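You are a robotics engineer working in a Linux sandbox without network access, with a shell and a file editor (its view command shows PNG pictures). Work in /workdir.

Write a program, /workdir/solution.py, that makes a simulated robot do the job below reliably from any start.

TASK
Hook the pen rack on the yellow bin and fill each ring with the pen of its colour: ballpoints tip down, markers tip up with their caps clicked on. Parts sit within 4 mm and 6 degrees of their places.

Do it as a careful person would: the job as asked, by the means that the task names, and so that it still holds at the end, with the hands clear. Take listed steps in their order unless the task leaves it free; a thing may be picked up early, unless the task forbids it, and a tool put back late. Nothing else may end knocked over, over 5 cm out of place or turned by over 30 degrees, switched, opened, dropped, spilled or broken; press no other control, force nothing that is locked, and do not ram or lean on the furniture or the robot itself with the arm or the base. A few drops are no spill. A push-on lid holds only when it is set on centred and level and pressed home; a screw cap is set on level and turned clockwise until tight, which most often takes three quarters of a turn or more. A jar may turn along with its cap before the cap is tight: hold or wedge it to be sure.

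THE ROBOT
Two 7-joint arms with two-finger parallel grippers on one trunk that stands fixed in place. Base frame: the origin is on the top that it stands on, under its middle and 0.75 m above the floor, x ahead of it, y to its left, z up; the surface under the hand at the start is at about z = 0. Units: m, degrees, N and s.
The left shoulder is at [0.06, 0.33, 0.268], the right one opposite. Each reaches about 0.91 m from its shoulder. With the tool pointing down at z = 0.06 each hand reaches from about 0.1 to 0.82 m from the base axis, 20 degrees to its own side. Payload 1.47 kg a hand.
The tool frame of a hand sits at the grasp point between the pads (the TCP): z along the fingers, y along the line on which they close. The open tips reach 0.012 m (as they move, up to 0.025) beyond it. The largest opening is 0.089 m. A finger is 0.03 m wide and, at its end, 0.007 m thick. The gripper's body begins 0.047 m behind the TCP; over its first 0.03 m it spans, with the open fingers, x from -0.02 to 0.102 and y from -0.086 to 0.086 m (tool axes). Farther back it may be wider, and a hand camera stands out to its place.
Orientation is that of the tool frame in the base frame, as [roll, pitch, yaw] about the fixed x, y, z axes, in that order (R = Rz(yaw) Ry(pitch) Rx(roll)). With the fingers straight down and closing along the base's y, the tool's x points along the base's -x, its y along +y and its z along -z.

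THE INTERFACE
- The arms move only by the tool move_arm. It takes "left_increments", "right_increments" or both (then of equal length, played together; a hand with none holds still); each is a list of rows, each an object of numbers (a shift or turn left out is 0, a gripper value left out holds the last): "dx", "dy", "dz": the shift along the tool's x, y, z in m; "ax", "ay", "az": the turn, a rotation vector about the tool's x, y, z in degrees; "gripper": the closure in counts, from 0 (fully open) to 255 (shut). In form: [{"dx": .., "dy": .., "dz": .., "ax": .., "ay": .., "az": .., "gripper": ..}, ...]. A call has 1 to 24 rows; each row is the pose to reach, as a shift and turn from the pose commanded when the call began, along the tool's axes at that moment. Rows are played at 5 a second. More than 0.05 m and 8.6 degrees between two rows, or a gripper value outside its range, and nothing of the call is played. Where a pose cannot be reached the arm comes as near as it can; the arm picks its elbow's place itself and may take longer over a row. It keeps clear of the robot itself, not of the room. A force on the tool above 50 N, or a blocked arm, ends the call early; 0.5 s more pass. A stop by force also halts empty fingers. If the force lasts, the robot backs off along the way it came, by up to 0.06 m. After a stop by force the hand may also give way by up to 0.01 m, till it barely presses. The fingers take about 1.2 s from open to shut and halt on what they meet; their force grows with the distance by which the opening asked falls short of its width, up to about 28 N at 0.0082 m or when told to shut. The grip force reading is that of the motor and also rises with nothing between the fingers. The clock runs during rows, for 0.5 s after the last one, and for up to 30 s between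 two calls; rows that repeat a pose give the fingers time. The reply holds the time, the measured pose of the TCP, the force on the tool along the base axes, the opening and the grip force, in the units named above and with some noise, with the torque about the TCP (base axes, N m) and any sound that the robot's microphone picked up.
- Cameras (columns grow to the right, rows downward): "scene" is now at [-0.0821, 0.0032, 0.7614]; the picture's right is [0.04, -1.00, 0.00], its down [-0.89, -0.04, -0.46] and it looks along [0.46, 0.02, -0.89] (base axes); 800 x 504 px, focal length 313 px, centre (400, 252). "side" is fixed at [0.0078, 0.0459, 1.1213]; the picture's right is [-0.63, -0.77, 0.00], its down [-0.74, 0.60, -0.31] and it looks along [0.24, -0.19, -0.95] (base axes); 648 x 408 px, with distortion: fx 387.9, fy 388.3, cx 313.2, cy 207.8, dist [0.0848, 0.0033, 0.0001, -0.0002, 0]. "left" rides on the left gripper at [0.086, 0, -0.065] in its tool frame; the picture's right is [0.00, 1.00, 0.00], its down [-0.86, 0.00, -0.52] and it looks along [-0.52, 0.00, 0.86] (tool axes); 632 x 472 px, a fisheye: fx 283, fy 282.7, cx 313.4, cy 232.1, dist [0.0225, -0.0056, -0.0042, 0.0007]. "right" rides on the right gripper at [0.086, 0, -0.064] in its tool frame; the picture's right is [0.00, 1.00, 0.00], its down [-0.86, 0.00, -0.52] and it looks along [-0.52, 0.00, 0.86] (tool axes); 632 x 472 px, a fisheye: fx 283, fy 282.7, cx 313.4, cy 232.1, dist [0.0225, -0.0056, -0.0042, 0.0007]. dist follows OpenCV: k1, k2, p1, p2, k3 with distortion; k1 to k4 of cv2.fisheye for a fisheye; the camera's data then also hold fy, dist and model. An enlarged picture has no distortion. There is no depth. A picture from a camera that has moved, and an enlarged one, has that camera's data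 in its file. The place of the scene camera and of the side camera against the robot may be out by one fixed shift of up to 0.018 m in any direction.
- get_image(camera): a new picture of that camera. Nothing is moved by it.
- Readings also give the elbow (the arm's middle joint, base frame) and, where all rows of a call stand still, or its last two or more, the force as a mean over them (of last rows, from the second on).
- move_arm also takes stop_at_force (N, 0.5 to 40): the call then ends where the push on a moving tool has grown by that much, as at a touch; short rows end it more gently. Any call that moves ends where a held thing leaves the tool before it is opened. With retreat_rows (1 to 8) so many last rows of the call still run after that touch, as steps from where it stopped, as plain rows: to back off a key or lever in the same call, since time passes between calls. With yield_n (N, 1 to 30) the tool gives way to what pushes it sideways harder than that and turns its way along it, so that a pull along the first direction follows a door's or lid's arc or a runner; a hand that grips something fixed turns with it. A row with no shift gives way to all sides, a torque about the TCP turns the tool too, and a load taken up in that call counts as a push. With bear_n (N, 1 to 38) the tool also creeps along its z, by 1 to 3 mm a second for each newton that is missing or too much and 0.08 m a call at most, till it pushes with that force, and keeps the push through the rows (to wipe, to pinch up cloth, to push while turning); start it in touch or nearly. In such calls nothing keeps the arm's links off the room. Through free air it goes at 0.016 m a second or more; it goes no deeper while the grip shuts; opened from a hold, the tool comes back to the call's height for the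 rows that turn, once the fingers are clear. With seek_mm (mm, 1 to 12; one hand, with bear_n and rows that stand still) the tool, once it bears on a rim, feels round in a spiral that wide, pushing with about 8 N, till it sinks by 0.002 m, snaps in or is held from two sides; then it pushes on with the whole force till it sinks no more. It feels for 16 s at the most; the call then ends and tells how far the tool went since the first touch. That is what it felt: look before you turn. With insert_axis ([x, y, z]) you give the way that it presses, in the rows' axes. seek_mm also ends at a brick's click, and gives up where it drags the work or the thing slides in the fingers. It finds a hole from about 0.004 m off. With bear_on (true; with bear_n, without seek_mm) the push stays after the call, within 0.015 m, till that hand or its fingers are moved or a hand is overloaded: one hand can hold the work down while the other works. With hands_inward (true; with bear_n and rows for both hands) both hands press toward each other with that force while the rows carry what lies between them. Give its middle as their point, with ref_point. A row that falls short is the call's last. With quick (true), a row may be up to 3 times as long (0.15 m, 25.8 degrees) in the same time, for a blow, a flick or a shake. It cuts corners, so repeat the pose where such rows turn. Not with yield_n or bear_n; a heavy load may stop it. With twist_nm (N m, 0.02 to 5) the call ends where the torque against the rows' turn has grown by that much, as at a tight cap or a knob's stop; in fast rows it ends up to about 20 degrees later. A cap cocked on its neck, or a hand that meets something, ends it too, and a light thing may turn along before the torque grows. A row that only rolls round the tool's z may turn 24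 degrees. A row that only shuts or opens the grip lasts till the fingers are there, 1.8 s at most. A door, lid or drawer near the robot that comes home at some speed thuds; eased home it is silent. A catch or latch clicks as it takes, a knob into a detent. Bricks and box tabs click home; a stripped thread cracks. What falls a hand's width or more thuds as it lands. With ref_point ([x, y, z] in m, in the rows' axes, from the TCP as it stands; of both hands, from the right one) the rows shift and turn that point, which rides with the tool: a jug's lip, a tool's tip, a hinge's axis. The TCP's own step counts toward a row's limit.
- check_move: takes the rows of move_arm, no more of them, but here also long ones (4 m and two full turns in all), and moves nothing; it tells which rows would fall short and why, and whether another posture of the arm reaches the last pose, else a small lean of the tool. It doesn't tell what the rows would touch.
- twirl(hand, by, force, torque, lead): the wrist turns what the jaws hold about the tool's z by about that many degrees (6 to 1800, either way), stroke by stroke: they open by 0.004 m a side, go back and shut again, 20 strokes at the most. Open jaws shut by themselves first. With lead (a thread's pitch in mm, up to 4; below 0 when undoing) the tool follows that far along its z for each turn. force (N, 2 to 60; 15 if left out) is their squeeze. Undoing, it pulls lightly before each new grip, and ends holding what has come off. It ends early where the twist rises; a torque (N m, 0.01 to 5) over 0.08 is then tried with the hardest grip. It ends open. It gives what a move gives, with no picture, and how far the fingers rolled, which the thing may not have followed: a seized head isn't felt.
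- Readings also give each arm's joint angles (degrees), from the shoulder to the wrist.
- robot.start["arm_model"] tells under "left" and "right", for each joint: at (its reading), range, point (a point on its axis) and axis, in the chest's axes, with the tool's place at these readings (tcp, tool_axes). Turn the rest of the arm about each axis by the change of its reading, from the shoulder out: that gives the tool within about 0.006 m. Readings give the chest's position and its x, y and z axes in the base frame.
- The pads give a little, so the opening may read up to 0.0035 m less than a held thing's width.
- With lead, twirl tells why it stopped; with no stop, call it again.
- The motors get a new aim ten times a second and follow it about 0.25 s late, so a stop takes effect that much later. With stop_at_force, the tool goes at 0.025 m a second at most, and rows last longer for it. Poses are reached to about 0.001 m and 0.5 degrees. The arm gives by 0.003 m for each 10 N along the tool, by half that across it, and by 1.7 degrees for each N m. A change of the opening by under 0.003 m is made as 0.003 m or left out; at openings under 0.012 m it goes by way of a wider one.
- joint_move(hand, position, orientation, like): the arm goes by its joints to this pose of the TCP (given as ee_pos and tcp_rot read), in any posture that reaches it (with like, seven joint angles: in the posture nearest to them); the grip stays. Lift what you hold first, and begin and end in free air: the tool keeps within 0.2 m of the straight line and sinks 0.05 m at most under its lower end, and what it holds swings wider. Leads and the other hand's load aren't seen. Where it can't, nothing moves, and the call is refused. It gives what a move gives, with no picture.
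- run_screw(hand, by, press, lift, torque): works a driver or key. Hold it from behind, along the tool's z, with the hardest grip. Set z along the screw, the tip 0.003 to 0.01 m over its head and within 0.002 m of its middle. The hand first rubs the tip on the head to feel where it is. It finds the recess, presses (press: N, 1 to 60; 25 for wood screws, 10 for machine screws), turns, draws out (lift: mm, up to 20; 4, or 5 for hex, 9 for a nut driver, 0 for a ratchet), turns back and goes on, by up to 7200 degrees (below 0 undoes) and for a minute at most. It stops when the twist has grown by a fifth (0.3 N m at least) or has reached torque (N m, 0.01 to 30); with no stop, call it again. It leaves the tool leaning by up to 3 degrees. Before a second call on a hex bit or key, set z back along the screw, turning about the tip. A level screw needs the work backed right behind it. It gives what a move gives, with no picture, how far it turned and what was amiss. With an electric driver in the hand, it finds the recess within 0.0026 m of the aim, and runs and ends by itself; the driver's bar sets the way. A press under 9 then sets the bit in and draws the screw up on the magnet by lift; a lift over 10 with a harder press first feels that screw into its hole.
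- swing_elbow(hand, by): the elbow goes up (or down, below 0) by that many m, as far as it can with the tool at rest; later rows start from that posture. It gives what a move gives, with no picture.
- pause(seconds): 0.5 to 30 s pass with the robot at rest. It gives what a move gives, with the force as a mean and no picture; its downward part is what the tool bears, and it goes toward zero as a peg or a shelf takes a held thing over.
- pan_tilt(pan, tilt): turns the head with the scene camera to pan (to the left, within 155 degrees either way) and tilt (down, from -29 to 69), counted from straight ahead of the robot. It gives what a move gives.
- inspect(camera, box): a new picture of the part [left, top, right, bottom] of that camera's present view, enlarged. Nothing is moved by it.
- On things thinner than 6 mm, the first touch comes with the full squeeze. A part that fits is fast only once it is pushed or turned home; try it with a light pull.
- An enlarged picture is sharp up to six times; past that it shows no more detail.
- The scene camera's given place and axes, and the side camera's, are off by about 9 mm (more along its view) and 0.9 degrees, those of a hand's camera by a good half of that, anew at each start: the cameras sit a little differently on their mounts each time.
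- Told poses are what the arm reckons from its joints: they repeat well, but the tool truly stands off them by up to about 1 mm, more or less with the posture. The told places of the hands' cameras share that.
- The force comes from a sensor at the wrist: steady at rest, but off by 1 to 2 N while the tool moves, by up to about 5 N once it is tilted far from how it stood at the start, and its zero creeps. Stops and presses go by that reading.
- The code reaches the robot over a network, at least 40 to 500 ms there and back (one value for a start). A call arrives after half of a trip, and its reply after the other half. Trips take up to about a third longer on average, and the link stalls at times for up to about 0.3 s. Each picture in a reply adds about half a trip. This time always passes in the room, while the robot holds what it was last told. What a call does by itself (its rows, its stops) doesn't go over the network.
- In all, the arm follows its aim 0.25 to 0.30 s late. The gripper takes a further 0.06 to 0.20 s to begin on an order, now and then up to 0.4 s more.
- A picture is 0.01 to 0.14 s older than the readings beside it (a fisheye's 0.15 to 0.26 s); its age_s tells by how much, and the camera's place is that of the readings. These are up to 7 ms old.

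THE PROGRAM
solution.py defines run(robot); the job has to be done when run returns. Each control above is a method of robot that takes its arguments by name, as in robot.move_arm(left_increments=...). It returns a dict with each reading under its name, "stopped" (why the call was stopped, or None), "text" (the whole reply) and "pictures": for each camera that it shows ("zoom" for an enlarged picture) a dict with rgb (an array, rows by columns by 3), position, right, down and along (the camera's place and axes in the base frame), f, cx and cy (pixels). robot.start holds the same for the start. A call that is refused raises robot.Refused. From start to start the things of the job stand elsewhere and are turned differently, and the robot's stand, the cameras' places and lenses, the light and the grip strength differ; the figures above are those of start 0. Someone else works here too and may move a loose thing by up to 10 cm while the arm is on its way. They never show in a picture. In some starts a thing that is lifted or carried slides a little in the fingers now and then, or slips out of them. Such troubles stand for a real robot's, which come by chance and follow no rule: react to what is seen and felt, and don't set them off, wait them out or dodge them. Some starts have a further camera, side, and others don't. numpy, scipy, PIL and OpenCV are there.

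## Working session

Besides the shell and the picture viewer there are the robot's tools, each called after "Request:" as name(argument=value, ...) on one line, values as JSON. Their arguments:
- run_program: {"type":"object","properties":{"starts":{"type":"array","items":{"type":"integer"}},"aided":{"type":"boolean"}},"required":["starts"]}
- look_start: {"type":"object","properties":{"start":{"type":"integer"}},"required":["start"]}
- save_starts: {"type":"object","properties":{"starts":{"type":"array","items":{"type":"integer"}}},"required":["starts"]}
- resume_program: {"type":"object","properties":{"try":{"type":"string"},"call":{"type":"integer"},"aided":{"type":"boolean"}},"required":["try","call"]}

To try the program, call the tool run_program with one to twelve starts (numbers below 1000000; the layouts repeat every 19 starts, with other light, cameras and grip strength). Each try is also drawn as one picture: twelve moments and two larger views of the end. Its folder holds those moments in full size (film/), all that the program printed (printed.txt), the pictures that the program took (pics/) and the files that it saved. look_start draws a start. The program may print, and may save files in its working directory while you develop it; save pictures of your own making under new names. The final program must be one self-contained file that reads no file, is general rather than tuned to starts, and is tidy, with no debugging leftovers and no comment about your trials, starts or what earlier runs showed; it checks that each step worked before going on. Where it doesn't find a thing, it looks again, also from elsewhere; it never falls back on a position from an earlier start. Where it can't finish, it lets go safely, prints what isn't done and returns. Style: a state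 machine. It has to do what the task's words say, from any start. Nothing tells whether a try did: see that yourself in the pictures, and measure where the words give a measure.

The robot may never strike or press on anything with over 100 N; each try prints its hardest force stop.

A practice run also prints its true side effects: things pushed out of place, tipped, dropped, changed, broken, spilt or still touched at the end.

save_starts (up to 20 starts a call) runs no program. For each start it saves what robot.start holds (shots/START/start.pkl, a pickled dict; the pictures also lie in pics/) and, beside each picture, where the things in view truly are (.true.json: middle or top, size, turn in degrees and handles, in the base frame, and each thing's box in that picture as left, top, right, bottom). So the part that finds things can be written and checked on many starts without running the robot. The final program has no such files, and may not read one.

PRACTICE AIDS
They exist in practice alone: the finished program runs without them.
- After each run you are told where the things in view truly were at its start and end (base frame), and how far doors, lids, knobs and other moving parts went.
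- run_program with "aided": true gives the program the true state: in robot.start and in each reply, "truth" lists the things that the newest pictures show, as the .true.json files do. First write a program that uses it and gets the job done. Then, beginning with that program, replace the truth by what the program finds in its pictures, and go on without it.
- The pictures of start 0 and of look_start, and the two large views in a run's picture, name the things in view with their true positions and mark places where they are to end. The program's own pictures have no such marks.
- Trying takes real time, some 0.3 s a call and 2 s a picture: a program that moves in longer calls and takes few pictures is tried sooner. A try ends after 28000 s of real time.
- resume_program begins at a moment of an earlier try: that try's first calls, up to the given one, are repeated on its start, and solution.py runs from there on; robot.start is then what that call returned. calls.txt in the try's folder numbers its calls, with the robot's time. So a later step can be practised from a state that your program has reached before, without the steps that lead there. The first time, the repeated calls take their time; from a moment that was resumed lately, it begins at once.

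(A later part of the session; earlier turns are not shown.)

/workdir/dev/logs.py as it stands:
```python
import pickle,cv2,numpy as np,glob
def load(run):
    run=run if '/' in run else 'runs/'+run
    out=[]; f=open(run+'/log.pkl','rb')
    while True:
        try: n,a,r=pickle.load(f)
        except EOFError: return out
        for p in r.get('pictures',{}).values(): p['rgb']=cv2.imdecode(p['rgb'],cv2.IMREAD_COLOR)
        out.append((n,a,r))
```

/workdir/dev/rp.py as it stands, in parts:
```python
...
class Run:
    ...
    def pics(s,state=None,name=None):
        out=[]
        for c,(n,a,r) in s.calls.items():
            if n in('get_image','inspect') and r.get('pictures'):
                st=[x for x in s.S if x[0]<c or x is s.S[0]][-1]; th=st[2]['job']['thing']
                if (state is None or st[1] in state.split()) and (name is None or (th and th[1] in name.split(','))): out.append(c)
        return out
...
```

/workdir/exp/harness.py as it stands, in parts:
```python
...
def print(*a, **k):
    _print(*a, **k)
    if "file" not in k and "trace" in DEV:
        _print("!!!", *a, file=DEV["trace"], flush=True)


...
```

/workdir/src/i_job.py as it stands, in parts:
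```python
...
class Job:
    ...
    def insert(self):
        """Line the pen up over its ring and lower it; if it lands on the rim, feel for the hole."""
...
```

```bash
cd /workdir && cat exp/harness.py dev/build.py dev/rp.py dev/tr.sh; ls runs; ls runs/026_start7 | head -30
```

```text
# ================================================================ development harness
import base64, os, pickle, time, traceback, zlib
np.set_printoptions(precision=4, suppress=True, linewidth=200)
DEV = {}


def short(a):
    if isinstance(a, np.ndarray) and a.shape == (4, 4):
        return f"<{np.round(a[:3, 3] * 1000, 1)} rv{np.round(Rotation.from_matrix(a[:3, :3]).as_rotvec(degrees=True), 1)} yaw{bearing(a[:3, 0]):.1f}>"
    if isinstance(a, (float, np.floating)):
        return f"{a:.4f}"
    if isinstance(a, tuple) and hasattr(a, "_fields"):
        return "(" + " ".join(f"{k}={short(v)}" for k, v in zip(a._fields, a) if k not in ("posture", "tool")) + ")"
    if isinstance(a, list):
        return "[" + " ".join(map(short, a)) + "]"
    return str(a)


def plain(x):
    if isinstance(x, tuple) and hasattr(x, "_fields"):
        return ("NT", type(x).__name__, [plain(v) for v in x])
    if isinstance(x, (Bin, Rack, Round)):
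        return ("THING", x.name)
    if isinstance(x, cKDTree):
        return ("TREE", np.array(x.data))
    if isinstance(x, dict):
        return {k: plain(v) for k, v in x.items()}
    if isinstance(x, list):
        return [plain(v) for v in x]
    return x


def rich(x, things):
    if isinstance(x, tuple) and len(x) and isinstance(x[0], str):
        if x[0] == "NT":
            return globals()[x[1]](*[rich(v, things) for v in x[2]])
        if x[0] == "THING":
            return things[x[1]]
        if x[0] == "TREE":
            return cKDTree(x[1])
    if isinstance(x, dict):
        return {k: rich(v, things) for k, v in x.items()}
    if isinstance(x, list):
        return [rich(v, things) for v in x]
    return x


SKIP = ("overview", "body", "planner", "eyes", "things", "table", "robot", "chains", "views", "reading", "random")


def snapshot(job):
    return {part: plain({k: v for k, v in vars(o).items() if k not in SKIP}) for part, o in
            (("job", job), ("body", job.body), ("planner", job.planner), ("eyes", job.eyes), ("table", job.table))}


def restore(job, data):
    for part, o in (("job", job), ("body", job.body), ("planner", job.planner), ("eyes", job.eyes), ("table", job.table)):
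        vars(o).update(rich(data[part], job.things))


def trace(*a):
    if "robot" not in DEV:
        return
    r = DEV["robot"]
    if a[0] == "STATE":
        job, state = a[1:]
        line = f"--- {r.n} t={job.body.reading['time']:.0f} real={time.time() - DEV['t0']:.0f} {state.__name__} {job.thing.name if job.thing else ''} {job.hand}"
        pickle.dump((r.n, state.__name__, snapshot(job)), DEV["states"])
        DEV["states"].flush()
        if DEV.get("stop") and DEV["stop"](job, state.__name__):
            raise StopIteration
    else:
        line = f"    {r.n} " + " ".join(short(x) for x in a)
    print(line, file=DEV["trace"], flush=True)


class Logged:
    def __init__(self, robot, start=None, n=0):
        self._r = robot
        self.Refused = robot.Refused
        self.start = start or robot.start
        self.file = open("log.pkl", "wb")
        self.n = n
        self.dump("start", {}, self.start)

    def dump(self, name, args, reply):
        r = dict(reply, n=self.n)
        r["pictures"] = {k: dict(p, rgb=cv2.imencode(".jpg", p["rgb"], [cv2.IMWRITE_JPEG_QUALITY, 97, cv2.IMWRITE_JPEG_SAMPLING_FACTOR, cv2.IMWRITE_JPEG_SAMPLING_FACTOR_444])[1]) for k, p in (reply.get("pictures") or {}).items()}
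        pickle.dump((name, args, r), self.file)
        self.file.flush()

    def __getattr__(self, name):
        def call(**args):
            try:
                reply = getattr(self._r, name)(**args)
            except self.Refused as e:
                self.n += 1
                self.dump(name, args, {"refused": str(e)})
                raise
            self.n += 1
            self.dump(name, args, reply)
            if reply.get("stopped"):
                trace("stopped", reply["stopped"])
            return reply
        return call


_print = print


def print(*a, **k):
    _print(*a, **k)
    if "file" not in k and "trace" in DEV:
        _print("!!!", *a, file=DEV["trace"], flush=True)


def run(robot):
    DEV.update(trace=open("trace.txt", "w"), states=open("states.pkl", "wb"), t0=time.time(), stop=STOP)
    if RESUME:
        n, name, data, start = pickle.loads(zlib.decompress(base64.b85decode(RESUME)))
        start["pictures"] = {k: dict(p, rgb=np.zeros(p["rgb"], np.uint8)) for k, p in start["pictures"].items()}
        logged = DEV["robot"] = Logged(robot, start, n)
        job = Job(logged)
        restore(job, data)
        job.body.reading = robot.start if "left_ee_pos" in robot.start else logged.pause(seconds=0.5)
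        first = getattr(job, FIRST or name)
    else:
        job = Job(DEV.setdefault("robot", Logged(robot)))
        first = job.survey
    try:
        EXPERIMENT(job) if EXPERIMENT else job.run(first)
    except StopIteration:
        pass
    except Exception:
        print(traceback.format_exc())
    print(f"sim {job.body.reading['time']:.0f} s, real {time.time() - DEV['t0']:.0f} s, calls {DEV['robot'].n}")
"""build.py [--resume RUN CALL [STATE]] [--stop EXPR] [--exp FILE]"""
import sys,glob,pickle,zlib,base64,argparse
sys.path.insert(0,'dev')
from logs import load
ap=argparse.ArgumentParser(); ap.add_argument('--resume',nargs='+'); ap.add_argument('--stop'); ap.add_argument('--exp'); ap.add_argument('--first'); a=ap.parse_args()
src=''.join(open(f).read() for f in sorted(glob.glob('src/*.py')))+open('exp/harness.py').read()
res=None
if a.resume:
    run,call=a.resume[0],int(a.resume[1]); f=open(f'runs/{run}/states.pkl','rb'); S=[]
    while True:
        try: S.append(pickle.load(f))
        except EOFError: break
    S=[s for s in S if s[0]==call and (len(a.resume)<3 or s[1]==a.resume[2])]
    n,name,data=S[0]; start=pickle.load(open(f'runs/{run}/log.pkl','rb'))[2]
    import cv2
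    start['pictures']={k:dict(p,rgb=cv2.imdecode(p['rgb'],1).shape) for k,p in start['pictures'].items()}
    res=base64.b85encode(zlib.compress(pickle.dumps((n,name,data,start)))).decode(); print('resume at',n,name)
src+=f"\n\nRESUME = {res!r}\nFIRST = {a.first!r}\nEXPERIMENT = None\nSTOP = {'lambda job, state: '+a.stop if a.stop else None}\n"
if a.exp: src+=open(a.exp).read()
open('solution.py','w').write(src); compile(src,'solution.py','exec')
import sys,glob; sys.path.insert(0,'dev')
from lib import *
_h=open('exp/harness.py').read(); exec(_h[:_h.index('def trace(')])
def overlay(p,items,pad=15,size=520,gain=1.2,around=None,dot=1):
    """items: list of (points, frame, colour)"""
    pxs=[(p.project(carry(F,pts[:,:3])),p.shows(carry(F,pts[:,:3])),c) for pts,F,c in items]
    al=np.vstack([q[p.frames(carry(F,pts[:,:3]))] for (q,_,_),(pts,F,c) in zip(pxs,items)]) if around is None else p.project(around)
    if around is False or not len(al): al=np.array([[0,0],[2000,2000]])
    lo=np.maximum(al.min(0)-pad,0).astype(int); hi=np.minimum(al.max(0)+pad,p.data['rgb'].shape[1::-1]).astype(int)
    im=bright(p.data['rgb'][lo[1]:hi[1],lo[0]:hi[0]],gain,0.8); s=size/max(im.shape[:2]); im=cv2.resize(im,None,fx=s,fy=s,interpolation=cv2.INTER_CUBIC)
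    for px,sh,c in pxs:
        for q,v in zip(px,sh): cv2.circle(im,tuple(np.rint(((q-lo+0.5)*s-0.5)*8).astype(int).clip(-30000,30000)),int(dot*8),c if v else (90,90,90),-1,cv2.LINE_AA,3)
    return im
MAG,GRN,CYA=(255,0,255),(0,255,0),(255,255,0)
class Run:
    def __init__(s,name):
        s.name=os.path.basename(glob.glob(f'runs/{name}*')[0]); s.k=int(s.name.split('start')[-1].split('_')[0]); s.L=load(s.name); s.start=s.L[0][2]
        s.calls={r.get('n',-1):(n,a,r) for n,a,r in s.L}; s.S=[]; f=open(f'runs/{s.name}/states.pkl','rb')
        s.mounts=None
        while True:
            try: s.S.append(pickle.load(f))
            except EOFError: break
    def recal(s):
        st=pickle.load(open(f'shots/{s.k}/start.pkl','rb')) if s.start['pictures']['left']['rgb'].max()==0 else s.start; E=Eyes(None)
        for h in HANDS: E.calibrate(h,st['pictures'][h])
        s.mounts=E.mounts; return s
    def reading(s,call):
        while 'left_ee_pos' not in s.calls.get(call,(0,0,{}))[2]: call-=1
        return s.calls[call][2]
    def job(s,call,after=False):
        st=[x for x in s.S if x[0]>=call][0] if after else [x for x in s.S if x[0]<call or x is s.S[0]][-1]
        J=Job(Fake(s.start)); restore(J,st[2]); J.body.reading=s.reading(call); J.state=st[1]
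        if s.mounts: J.eyes.mounts=s.mounts
        return J
    def pic(s,call):
        J=s.job(call); n,a,r=s.calls[call]; c=a['camera']
        p=Picture(list(r['pictures'].values())[0],J.body.pose(c)@J.eyes.mounts[c] if c in HANDS else None,J.eyes.blinds()); p.truth=r.get('truth'); p.J=J; p.cam=c; p.call=call; p.k=s.k
        return p
    def pics(s,state=None,name=None):
        out=[]
        for c,(n,a,r) in s.calls.items():
            if n in('get_image','inspect') and r.get('pictures'):
                st=[x for x in s.S if x[0]<c or x is s.S[0]][-1]; th=st[2]['job']['thing']
                if (state is None or st[1] in state.split()) and (name is None or (th and th[1] in name.split(','))): out.append(c)
        return out
def outl(p,thing,F): return thing.outline(carry(inverse(F),p.eye))
#!/bin/bash
grep -v " swing " runs/$1*/trace.txt | sed -e 's/: the force on the tool changed by.*//' -e 's/  */ /g' -e 's/(worth=[^)]*)//' | cut -c1-${W:-170} | awk -v a=${2:-0} -v b=${3:-99999} '{n=($1=="---")?$2:($1=="!!!"?n:$1)} n>=a&&n<=b'
002_start1
003_start18
004_start1
005_start1
006_start1
007_start1
008_start1
009_start1
010_start1
013_start100
013_start102
013_start17
013_start5
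014_start1
015_start1
016_start1
017_start1
018_start1
019_start2
020_start2
021_start2
022_start2
023_start2
024_start1
025_start1
026_start7
026_start8
calls.txt
film
film.png
log.pkl
pics
printed.txt
solution.py
states.pkl
trace.txt
```

```bash
cd /workdir && dev/tr.sh 026_start7 0 45 | cut -c1-260 | head -70
```

```text
--- 0 t=0 real=0 survey None
--- 5 t=10 real=15 sweep None
 18 bin <[381.5 -85.6 0. ] rv[ 0. 0. -88.9] yaw-88.9> 0.9756
--- 18 t=27 real=58 choose right
--- 18 t=27 real=58 find rack right
--- 18 t=27 real=58 approach rack right
 18 sighting <[486.2 120.8 46. ] rv[ -0. -0. -96.] yaw-96.0> 0.9296 (np.float64(0.4759922113975284), 'right', -90)
--- 19 t=43 real=73 examine rack right
 23 rest <[488.1 121.1 46. ] rv[ -0. -0. -96.7] yaw-96.7> 0.9688
 23 match 0.9701
 23 grip (kind=-90 opening=0.0215 cost=0) <[ 0. 0. 35.] rv[ 127.3 -127.3 0. ] yaw-90.0>
--- 23 t=47 real=82 grasp rack right
--- 26 t=53 real=91 lift rack right
--- 27 t=56 real=95 bring rack right
 27 deliveries [(cost=0.2991 hand=right choice=0) (cost=0.3254 hand=right choice=0) (cost=0.6221 hand=right choice=0)]
--- 28 t=58 real=100 hook rack right
 30 hold <[-0.1 1.1 0.8] rv[ 0.1 -0.1 -0.2] yaw-0.2> 0.8863
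 30 bin <[379.7 -85.5 0. ] rv[ 0. 0. -89.] yaw-89.0> 1.0000
 33 stopped stopped in row 8 (right hand)
!!! rack: the right hand stopped 19 mm and 0 degrees short
--- 33 t=64 real=113 recover rack right
--- 34 t=66 real=117 bring rack right
 34 deliveries [(cost=0.0901 hand=right choice=0) (cost=0.2222 hand=right choice=0) (cost=0.4839 hand=right choice=0)]
--- 35 t=68 real=121 hook rack right
 37 hold <[-0. 0.1 -0. ] rv[-0. 0. -0.] yaw-0.0> 0.8696
 37 bin <[380.9 -84.9 0. ] rv[ 0. 0. -89.2] yaw-89.2> 1.0000
 40 stopped stopped in row 8 (right hand)
!!! rack: the right hand stopped 18 mm and 0 degrees short
--- 40 t=75 real=134 recover rack right
--- 41 t=77 real=137 bring rack right
 41 deliveries [(cost=0.0843 hand=right choice=0) (cost=0.1799 hand=right choice=0) (cost=0.7915 hand=right choice=0)]
--- 42 t=79 real=140 hook rack right
 44 hold <[-0. 0. -0.] rv[ 0. -0.1 -0. ] yaw-0.0> 0.8885
 44 bin <[379.8 -84.9 0. ] rv[ 0. 0. -89.] yaw-89.0> 1.0000
```

```bash
cd /workdir && cat > /tmp/a.py <<'EOF'
import sys; sys.path.insert(0,'dev')
from rp import *
R=Run('026_start7')
for c in (31,32,33,40,47,54):
    n,a,r=R.calls[c]
    print(c,n,r['text'][:900].replace('\n',' | '))
    print()
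EOF
python3 /tmp/a.py; ls runs/026_start7/film; cat runs/026_start7/calls.txt | sed -n 28,42p | cut -c1-200
```

```text
31 move_arm time: 60.8 | left_ee_pos: [-0.1354, 0.632, 0.4197] | left_tcp_rot: [179.8, 0.1, 33.0] | left_contact_force: [0.0, 0.0, -0.1] | left_moment: [0.0, 0.01, 0.01] | left_gripper_width: 0.0887 | left_grip_force: 0.0 | left_joint angles: [-76.0, -25.6, -33.4, 104.7, -13.9, 97.0, -75.5] | left_elbow: [0.011, 0.2529, 0.5511] | right_ee_pos: [0.3796, -0.04, 0.2107] | right_tcp_rot: [179.9, 0.1, -179.0] | right_contact_force: [-0.3, -0.2, -1.2] | right_moment: [0.03, -0.05, -0.02] | right_gripper_width: 0.0068 | right_grip_force: 28.3 | right_joint angles: [78.8, -7.6, -35.4, 126.7, -5.2, 59.5, -134.6] | right_elbow: [0.091, -0.3321, 0.5641] | right joints allow a turn about the tool's z of: [310.0, -40.0] | chest position: [0.0, -0.0, 0.2679] | chest axes: [[1.0, 0.0001, 0.0], [-0.0001, 1.0, 0.0], [0.0, 0.0, 1.0]] | head pan, tilt: [-1.9, 64.0]

32 move_arm time: 61.8 | left_ee_pos: [-0.1354, 0.6321, 0.4197] | left_tcp_rot: [179.8, 0.1, 33.0] | left_contact_force: [0.0, 0.0, 0.3] | left_moment: [0.01, 0.0, 0.01] | left_gripper_width: 0.0887 | left_grip_force: 0.1 | left_joint angles: [-76.0, -25.6, -33.4, 104.7, -13.9, 97.0, -75.5] | left_elbow: [0.011, 0.2529, 0.5511] | right_ee_pos: [0.3796, -0.0403, 0.2108] | right_tcp_rot: [179.9, 0.1, -179.0] | right_contact_force: [-0.5, 0.1, -1.2] | right_moment: [-0.01, -0.07, -0.02] | right_gripper_width: 0.0068 | right_grip_force: 28.1 | right_joint angles: [78.8, -7.7, -35.4, 126.8, -5.2, 59.5, -134.6] | right_elbow: [0.09, -0.3329, 0.564] | right joints allow a turn about the tool's z of: [310.0, -40.0] | chest position: [0.0, -0.0, 0.2679] | chest axes: [[1.0, 0.0, 0.0], [0.0, 1.0, 0.0], [0.0, 0.0, 1.0]]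 | head pan, tilt: [-1.9, 64.0]

33 move_arm time: 64.0 | left_ee_pos: [-0.1354, 0.632, 0.4197] | left_tcp_rot: [179.8, 0.1, 33.0] | left_contact_force: [-0.2, -0.1, 0.3] | left_moment: [0.02, -0.02, 0.01] | left_gripper_width: 0.0887 | left_grip_force: 0.0 | left_joint angles: [-76.0, -25.6, -33.4, 104.7, -13.9, 97.0, -75.5] | left_elbow: [0.011, 0.2529, 0.5511] | right_ee_pos: [0.3791, -0.0402, 0.181] | right_tcp_rot: [179.9, 0.0, -179.0] | right_contact_force: [-0.1, -0.1, 0.3] | right_moment: [-0.01, 0.08, 0.01] | right_gripper_width: 0.0068 | right_grip_force: 27.8 | right_joint angles: [78.3, -5.1, -35.5, 129.7, -3.6, 54.5, -136.0] | right_elbow: [0.0929, -0.3201, 0.5641] | right joints allow a turn about the tool's z of: [310.0, -40.0] | chest position: [0.0, -0.0, 0.2679] | chest axes: [[1.0, 0.0, 0.0], [0.0, 1.0, 0.0], [0.0, 0.0, 1.0]] | head pan, tilt: [-1.9, 64.0] | stopped in row 8 (right hand): the force on the tool changed by as much as was asked; the command

40 move_arm time: 75.4 | left_ee_pos: [-0.1354, 0.632, 0.4197] | left_tcp_rot: [179.8, 0.1, 33.0] | left_contact_force: [-0.2, 0.1, 0.0] | left_moment: [-0.02, -0.02, 0.01] | left_gripper_width: 0.0887 | left_grip_force: 0.1 | left_joint angles: [-76.0, -25.6, -33.4, 104.7, -13.9, 97.0, -75.5] | left_elbow: [0.011, 0.2529, 0.5511] | right_ee_pos: [0.3835, -0.0397, 0.1807] | right_tcp_rot: [180.0, 0.2, -179.2] | right_contact_force: [-0.8, -0.1, -0.3] | right_moment: [0.0, -0.14, -0.01] | right_gripper_width: 0.0068 | right_grip_force: 27.5 | right_joint angles: [68.0, -3.9, -25.7, 129.0, -2.2, 54.4, -137.2] | right_elbow: [0.091, -0.3131, 0.564] | right joints allow a turn about the tool's z of: [310.0, -40.0] | chest position: [0.0, -0.0, 0.2679] | chest axes: [[1.0, 0.0, 0.0], [0.0, 1.0, 0.0], [0.0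, 0.0, 1.0]] | head pan, tilt: [-1.9, 64.0] | stopped in row 8 (right hand): the force on the tool changed by as much as was asked; the command

47 move_arm time: 86.0 | left_ee_pos: [-0.1354, 0.6323, 0.4198] | left_tcp_rot: [179.8, 0.1, 33.0] | left_contact_force: [0.1, -0.1, 0.3] | left_moment: [0.01, 0.02, 0.0] | left_gripper_width: 0.0887 | left_grip_force: 0.0 | left_joint angles: [-76.0, -25.6, -33.5, 104.7, -13.9, 97.0, -75.5] | left_elbow: [0.011, 0.2529, 0.5511] | right_ee_pos: [0.3762, -0.0399, 0.1813] | right_tcp_rot: [-180.0, 0.1, -179.2] | right_contact_force: [-0.7, -0.2, -0.7] | right_moment: [0.05, -0.07, -0.01] | right_gripper_width: 0.0068 | right_grip_force: 27.9 | right_joint angles: [65.2, -4.9, -22.2, 130.1, -2.4, 54.4, -136.3] | right_elbow: [0.0879, -0.3169, 0.564] | right joints allow a turn about the tool's z of: [310.0, -40.0] | chest position: [0.0, -0.0, 0.2679] | chest axes: [[1.0, 0.0, 0.0], [0.0, 1.0, 0.0], [0.0, 0.0, 1.0]] | head pan, tilt: [-1.9, 64.0] | stopped in row 8 (right hand): the force on the tool changed by as much as was asked; the comman

54 move_arm time: 96.7 | left_ee_pos: [-0.1355, 0.6323, 0.4197] | left_tcp_rot: [179.8, 0.1, 33.0] | left_contact_force: [-0.4, -0.2, 0.0] | left_moment: [0.04, -0.06, 0.0] | left_gripper_width: 0.0887 | left_grip_force: 0.1 | left_joint angles: [-75.9, -25.6, -33.5, 104.7, -13.9, 97.0, -75.5] | left_elbow: [0.011, 0.2529, 0.5511] | right_ee_pos: [0.3845, -0.0389, 0.1802] | right_tcp_rot: [180.0, 0.4, -179.5] | right_contact_force: [-0.5, 0.1, -1.5] | right_moment: [-0.02, -0.07, -0.02] | right_gripper_width: 0.0068 | right_grip_force: 27.8 | right_joint angles: [62.2, -3.5, -20.0, 129.0, -1.8, 54.0, -137.2] | right_elbow: [0.09, -0.3112, 0.5641] | right joints allow a turn about the tool's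 z of: [310.0, -30.0] | chest position: [0.0, -0.0, 0.2679] | chest axes: [[1.0, 0.0, 0.0], [0.0, 1.0, 0.0], [0.0, 0.0, 1.0]] | head pan, tilt: [-1.9, 64.0] | stopped in row 9 (right hand): the force on the tool changed by as much as was asked; the comman

00_0s.png
01_10s.png
02_23s.png
03_49s.png
04_61s.png
05_72s.png
06_79s.png
07_93s.png
08_107s.png
09_122s.png
10_136s.png
11_148s.png
28 57.7 s joint_move
29 58.8 s pause
30 58.9 s get_image
31 60.8 s move_arm
32 61.8 s move_arm
33 64.0 s move_arm
34 66.4 s move_arm
35 68.4 s joint_move
36 69.5 s pause
37 69.6 s get_image
38 72.2 s move_arm
39 73.2 s move_arm
40 75.4 s move_arm
41 77.1 s move_arm
42 79.0 s joint_move
```

```bash
cd /workdir && W=220 dev/tr.sh 026_start8 0 82 | head -80; cat > /tmp/a.py <<'EOF'
import sys; sys.path.insert(0,'dev')
from rp import *
R=Run('026_start8')
for c in range(44,64):
    n,a,r=R.calls[c]
    if 'left_ee_pos' in r:
        h='left' if 'left_increments' in a or a.get('hand')=='left' else 'right'
        print(c,n,h,r[h+'_ee_pos'],r[h+'_tcp_rot'],r[h+'_contact_force'],r[h+'_moment'],r[h+'_gripper_width'],bool(r['stopped']))
    else:
        print(c,n,[(t['name'],t.get('middle') or t.get('top'),t.get('turn')) for t in r.get('truth',[]) if any(w in t['name'] for w in ('bin','rack','clear'))])
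EOF
python3 /tmp/a.py
```

```text
--- 0 t=0 real=0 survey None
--- 4 t=6 real=10 sweep None
 17 bin <[378.4 312.7 0. ] rv[ 0. 0. -89.1] yaw-89.1> 0.9380
--- 17 t=24 real=53 choose left
--- 17 t=24 real=53 find rack left
--- 17 t=24 real=53 approach rack left
 17 sighting <[443.2 530. 46. ] rv[ -0. -0. -96.] yaw-96.0> 0.7911 (np.float64(0.6137888553192329), 'left', 90)
--- 18 t=40 real=69 examine rack left
 22 rest <[450.6 534.3 46. ] rv[ -0. -0. -96.8] yaw-96.8> 0.9792
 22 match 0.9982
 22 grip (kind=90 opening=0.0215 cost=0) <[ 0. 0. 35.] rv[127.3 127.3 0. ] yaw90.0>
--- 22 t=44 real=81 grasp rack left
--- 25 t=51 real=91 lift rack left
--- 26 t=53 real=95 bring rack left
 26 deliveries [(cost=0.1811 hand=left choice=0) (cost=0.2941 hand=left choice=0) (cost=0.5576 hand=left choice=0)]
--- 27 t=55 real=99 hook rack left
 29 hold <[-1.8 -1.3 0.8] rv[-0.2 0.3 -0.2] yaw-0.2> 0.9678
 29 bin <[383. 314.6 0. ] rv[ 0. 0. -88.9] yaw-88.9> 1.0000
 35 stopped stopped in row 6 (left hand)
 35 height -0.0008
--- 35 t=66 real=122 let_go rack left
--- 39 t=71 real=129 check rack left
 41 bin <[385.3 317. 0. ] rv[ 0. 0. -89.9] yaw-89.9> 0.9048
 41 check <[-1.3 -2.3 -1.2] rv[ 0.2 -0.1 0.9] yaw0.9> 0.9375
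--- 41 t=72 real=132 choose rack left
--- 41 t=72 real=132 find clear left
--- 41 t=72 real=132 approach clear left
 41 sighting <[260.2 402.1 5.2] rv[ 0. 0. -84.] yaw-84.0> 0.9588 (np.float64(16.612972392709427), 'left', 'rake')
--- 44 t=78 real=140 examine clear left
 48 rest <[261.5 401.5 5.2] rv[ 0. 0. -85.7] yaw-85.7> 0.6952 <[271.6 262.8 5.2] rv[ 0. 0. 93.8] yaw93.8> 0.5619
 48 match 0.9667
 48 grip (kind=rake opening=0 cost=2.5000) <[76. 17.4 23. ] rv[ 122.8 -125.8 -27.2] yaw-92.7>
--- 48 t=81 real=148 grasp clear left
 51 stopped stopped in row 7 (left hand)
 51 touch -0.0005
--- 52 t=88 real=159 drag clear left
--- 55 t=93 real=167 find clear left
--- 55 t=93 real=167 approach clear left
 55 sighting <[247.1 380. 5.3] rv[ -0.1 -0.1 -85.7] yaw-85.7> 1.0000 (np.float64(15.85471377068463), 'left', 'pinch')
--- 56 t=96 real=172 examine clear left
 60 rest <[251.6 399.3 5.2] rv[ 0. 0. -89.2] yaw-89.2> 0.6571 <[251. 260.5 5.2] rv[ 0. 0. 91.1] yaw91.1> 0.3905
 60 match 0.9281
 60 grip (kind=pinch opening=0.0155 cost=1.0000) <[67. -3.1 22. ] rv[ -0. -179.6 -12.6] yaw180.0>
--- 60 t=99 real=181 grasp clear left
 62 stopped stopped in row 5 (left hand)
!!! clear: the left hand stopped 39 mm and 0 degrees short
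--- 62 t=103 real=185 recover clear left
--- 64 t=106 real=189 find clear left
--- 64 t=106 real=189 approach clear left
 64 sighting <[251.6 399.3 5.2] rv[ 0. 0. -89.2] yaw-89.2> 1.0000 (np.float64(15.824612081786398), 'left', 'pinch')
--- 65 t=107 real=191 examine clear left
 69 rest <[251.7 399.5 5.2] rv[ 0. 0. -89.1] yaw-89.1> 0.6714 <[253. 260.1 5.2] rv[ 0. 0. 91.9] yaw91.9> 0.4048
 69 match 0.8330
 69 grip (kind=pinch opening=0.0155 cost=1.0000) <[67. -3.1 22. ] rv[ -0. -179.6 -12.6] yaw180.0>
--- 69 t=110 real=199 grasp clear left
 71 stopped stopped in row 5 (left hand)
!!! clear: the left hand stopped 38 mm and 0 degrees short
--- 71 t=113 real=203 recover clear left
--- 73 t=116 real=207 find clear left
--- 73 t=116 real=207 approach clear left
 73 sighting <[251.7 399.5 5.2] rv[ 0. 0. -89.1] yaw-89.1> 1.0000 (np.float64(15.816982087108327), 'left', 'pinch')
--- 74 t=118 real=209 examine clear left
 78 rest <[251.7 399.5 5.2] rv[ 0. 0. -89.1] yaw-89.1> 0.6810 <[253. 260.2 5.2] rv[ 0. 0. 91.9] yaw91.9> 0.3810
 78 match 0.8126
 78 grip (kind=pinch opening=0.0155 cost=1.0000) <[67. -3.1 22. ] rv[ -0. -179.6 -12.6] yaw180.0>
--- 78 t=121 real=217 grasp clear left
 80 stopped stopped in row 5 (left hand)
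!!! clear: the left hand stopped 37 mm and 0 degrees short
--- 80 t=124 real=221 recover clear left
--- 82 t=127 real=226 find clear left
--- 82 t=127 real=226 approach clear left
 82 sighting <[251.7 399.5 5.2] rv[ 0. 0. -89.1] yaw-89.1> 1.0000 (np.float64(15.811962360341141), 'left', 'pinch')
44 joint_move left [0.2644, 0.2949, 0.1519] [165.6, 10.7, -176.7] [0.0, -0.2, 0.4] [0.01, 0.0, 0.0] 0.0132 False
45 pause right [0.0171, -0.6861, 0.4203] [-179.8, 0.1, -6.9] [-0.2, -0.2, -0.2] [0.02, -0.03, 0.01] 0.0888 False
46 get_image [('pen rack', None, None), ('clear pen button', None, None), ('parts bin', None, None)]
47 pause right [0.0171, -0.6861, 0.4203] [-179.8, 0.1, -6.9] [-0.1, -0.3, -0.1] [0.03, -0.02, 0.01] 0.0888 False
48 inspect [('pen rack', None, None), ('clear pen button', None, None), ('parts bin', None, None)]
49 move_arm left [0.274, 0.3125, 0.0855] [165.8, 10.5, -178.2] [-0.2, 0.1, 0.5] [-0.03, -0.02, -0.01] 0.0 False
50 move_arm left [0.2834, 0.3251, 0.0346] [165.8, 10.6, -178.3] [0.0, 0.1, 0.8] [-0.04, 0.0, -0.01] 0.0 False
51 move_arm left [0.2846, 0.3276, 0.0271] [165.8, 10.6, -178.3] [0.4, 0.1, 1.8] [-0.04, 0.0, -0.01] 0.0 True
52 move_arm left [0.2846, 0.3276, 0.0271] [165.8, 10.6, -178.3] [0.5, 0.1, 1.4] [-0.02, 0.03, 0.0] 0.0 False
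53 move_arm left [0.2703, 0.3058, 0.0278] [165.9, 10.6, -178.3] [-0.1, 0.3, 0.5] [-0.07, -0.01, -0.01] 0.0 False
54 move_arm left [0.2704, 0.3058, 0.0278] [165.8, 10.7, -178.3] [-0.3, 0.1, 0.4] [-0.04, -0.02, -0.01] 0.0 False
55 move_arm left [0.2474, 0.2726, 0.1514] [165.9, 10.7, -178.3] [-0.3, 0.2, 0.3] [-0.05, -0.03, -0.02] 0.0 False
56 joint_move left [0.2315, 0.3119, 0.1559] [172.0, 0.2, 94.2] [-0.1, 0.0, 0.0] [0.0, -0.01, 0.0] 0.0 False
57 pause right [0.0171, -0.6861, 0.4203] [-179.8, 0.1, -6.9] [-0.2, 0.0, -0.4] [0.0, -0.03, 0.01] 0.0888 False
58 get_image [('pen rack', None, None), ('clear pen button', None, None), ('parts bin', None, None)]
59 pause right [0.0171, -0.6861, 0.4203] [-179.8, 0.1, -6.9] [0.0, 0.0, -0.2] [-0.01, 0.0, 0.02] 0.0888 False
60 inspect [('pen rack', None, None), ('clear pen button', None, None), ('parts bin', None, None)]
61 move_arm left [0.2411, 0.332, 0.0866] [172.0, -0.1, 90.7] [0.0, 0.0, 0.1] [-0.03, -0.01, -0.01] 0.0161 False
62 move_arm left [0.2432, 0.3319, 0.0726] [172.0, -0.1, 90.7] [-0.3, -0.1, -0.1] [0.01, -0.04, 0.0] 0.0161 True
63 move_arm left [0.2432, 0.3319, 0.0726] [172.0, -0.1, 90.7] [-0.1, 0.1, 0.1] [-0.03, -0.01, 0.0] 0.0228 False
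```

```bash
cd /workdir && cat > /tmp/a.py <<'EOF'
import sys; sys.path.insert(0,'dev')
from rp import *
R=Run('026_start8')
print(R.calls[46][2]['truth'])
for c in R.pics():
    if c>82: break
    n,a,r=R.calls[c]
    print(c,n,[(t['name'],[v for k,v in t.items() if k not in('name','box','size','size_m')]) for t in r.get('truth',[]) if any(w in t['name'] for w in ('bin','rack'))])
EOF
python3 /tmp/a.py | cut -c1-900
```

```text
[{'name': 'pen rack', 'centre': [0.381, 0.383, 0.106], 'size': [0.117, 0.166, 0.076], 'yaw': -89.0, 'tilt': 0, 'foot_top_z': [0.068, 0.144]}, {'name': 'permanent marker', 'centre': [0.239, 0.505, 0.009], 'size': [0.017, 0.017, 0.136], 'yaw': 26.0, 'tilt': 90, 'foot_top_z': [0.0, 0.018]}, {'name': 'chart marker', 'centre': [0.203, 0.175, 0.008], 'size': [0.017, 0.017, 0.136], 'yaw': 175.0, 'tilt': 90, 'foot_top_z': [0.0, 0.017]}, {'name': 'chart marker', 'centre': [0.277, 0.101, 0.008], 'size': [0.017, 0.017, 0.136], 'yaw': 129.0, 'tilt': 90, 'foot_top_z': [0.0, 0.017]}, {'name': 'chart marker', 'centre': [0.133, 0.635, 0.009], 'size': [0.017, 0.017, 0.136], 'yaw': -113.0, 'tilt': 90, 'foot_top_z': [0.0, 0.018]}, {'name': 'ballpoint pen', 'centre': [0.277, 0.667, 0.005], 'size': [0.01, 0.013, 0.13], 'yaw': 164.0, 'tilt': 90, 'foot_top_z': [0.0, 0.01]}, {'name': 'ballpoint pen', 'centre': 
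4 get_image [('pen rack', [[0.45, 0.544, 0.038], -97.0, 0, [0.0, 0.076]])]
8 get_image [('pen rack', [[0.45, 0.544, 0.038], -97.0, 0, [0.0, 0.076]])]
11 get_image [('pen rack', [[0.45, 0.544, 0.038], -97.0, 0, [0.0, 0.076]]), ('parts bin', [[0.381, 0.314, 0.055], -89.0, 0, [0.0, 0.11]])]
14 get_image [('pen rack', [[0.45, 0.544, 0.038], -97.0, 0, [0.0, 0.076]]), ('parts bin', [[0.381, 0.314, 0.055], -89.0, 0, [0.0, 0.11]])]
17 get_image [('pen rack', [[0.45, 0.544, 0.038], -97.0, 0, [0.0, 0.076]]), ('parts bin', [[0.381, 0.314, 0.055], -89.0, 0, [0.0, 0.11]])]
20 get_image [('pen rack', [[0.45, 0.544, 0.038], -97.0, 0, [0.0, 0.076]]), ('parts bin', [[0.381, 0.314, 0.055], -89.0, 0, [0.0, 0.11]])]
22 inspect [('pen rack', [[0.45, 0.544, 0.038], -97.0, 0, [0.0, 0.076]]), ('parts bin', [[0.381, 0.314, 0.055], -89.0, 0, [0.0, 0.11]])]
29 get_image [('pen rack', [[0.377, 0.259, 0.181], -89.0, 0, [0.143, 0.219]]), ('parts bin', [[0.381, 0.314, 0.055], -89.0, 0, [0.0, 0.11]])]
41 get_image [('pen rack', [[0.381, 0.383, 0.106], -89.0, 0, [0.068, 0.144]]), ('parts bin', [[0.382, 0.317, 0.055], -89.0, 0, [0.0, 0.11]])]
46 get_image [('pen rack', [[0.381, 0.383, 0.106], -89.0, 0, [0.068, 0.144]]), ('parts bin', [[0.382, 0.317, 0.055], -89.0, 0, [0.0, 0.11]])]
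48 inspect [('pen rack', [[0.381, 0.383, 0.106], -89.0, 0, [0.068, 0.144]]), ('parts bin', [[0.382, 0.317, 0.055], -89.0, 0, [0.0, 0.11]])]
58 get_image [('pen rack', [[0.371, 0.377, 0.106], -92.0, 0, [0.068, 0.144]]), ('parts bin', [[0.369, 0.311, 0.055], -92.0, 0, [0.0, 0.11]])]
60 inspect [('pen rack', [[0.371, 0.377, 0.106], -92.0, 0, [0.068, 0.144]]), ('parts bin', [[0.369, 0.311, 0.055], -92.0, 0, [0.0, 0.11]])]
67 get_image [('pen rack', [[0.372, 0.377, 0.106], -92.0, 0, [0.068, 0.144]]), ('parts bin', [[0.369, 0.311, 0.055], -92.0, 0, [0.0, 0.11]])]
69 inspect [('pen rack', [[0.372, 0.377, 0.106], -92.0, 0, [0.068, 0.144]]), ('parts bin', [[0.369, 0.311, 0.055], -92.0, 0, [0.0, 0.11]])]
76 get_image [('pen rack', [[0.373, 0.377, 0.106], -92.0, 0, [0.068, 0.144]]), ('parts bin', [[0.37, 0.311, 0.055], -92.0, 0, [0.0, 0.11]])]
78 inspect [('pen rack', [[0.373, 0.377, 0.106], -92.0, 0, [0.068, 0.144]]), ('parts bin', [[0.37, 0.311, 0.055], -92.0, 0, [0.0, 0.11]])]
```

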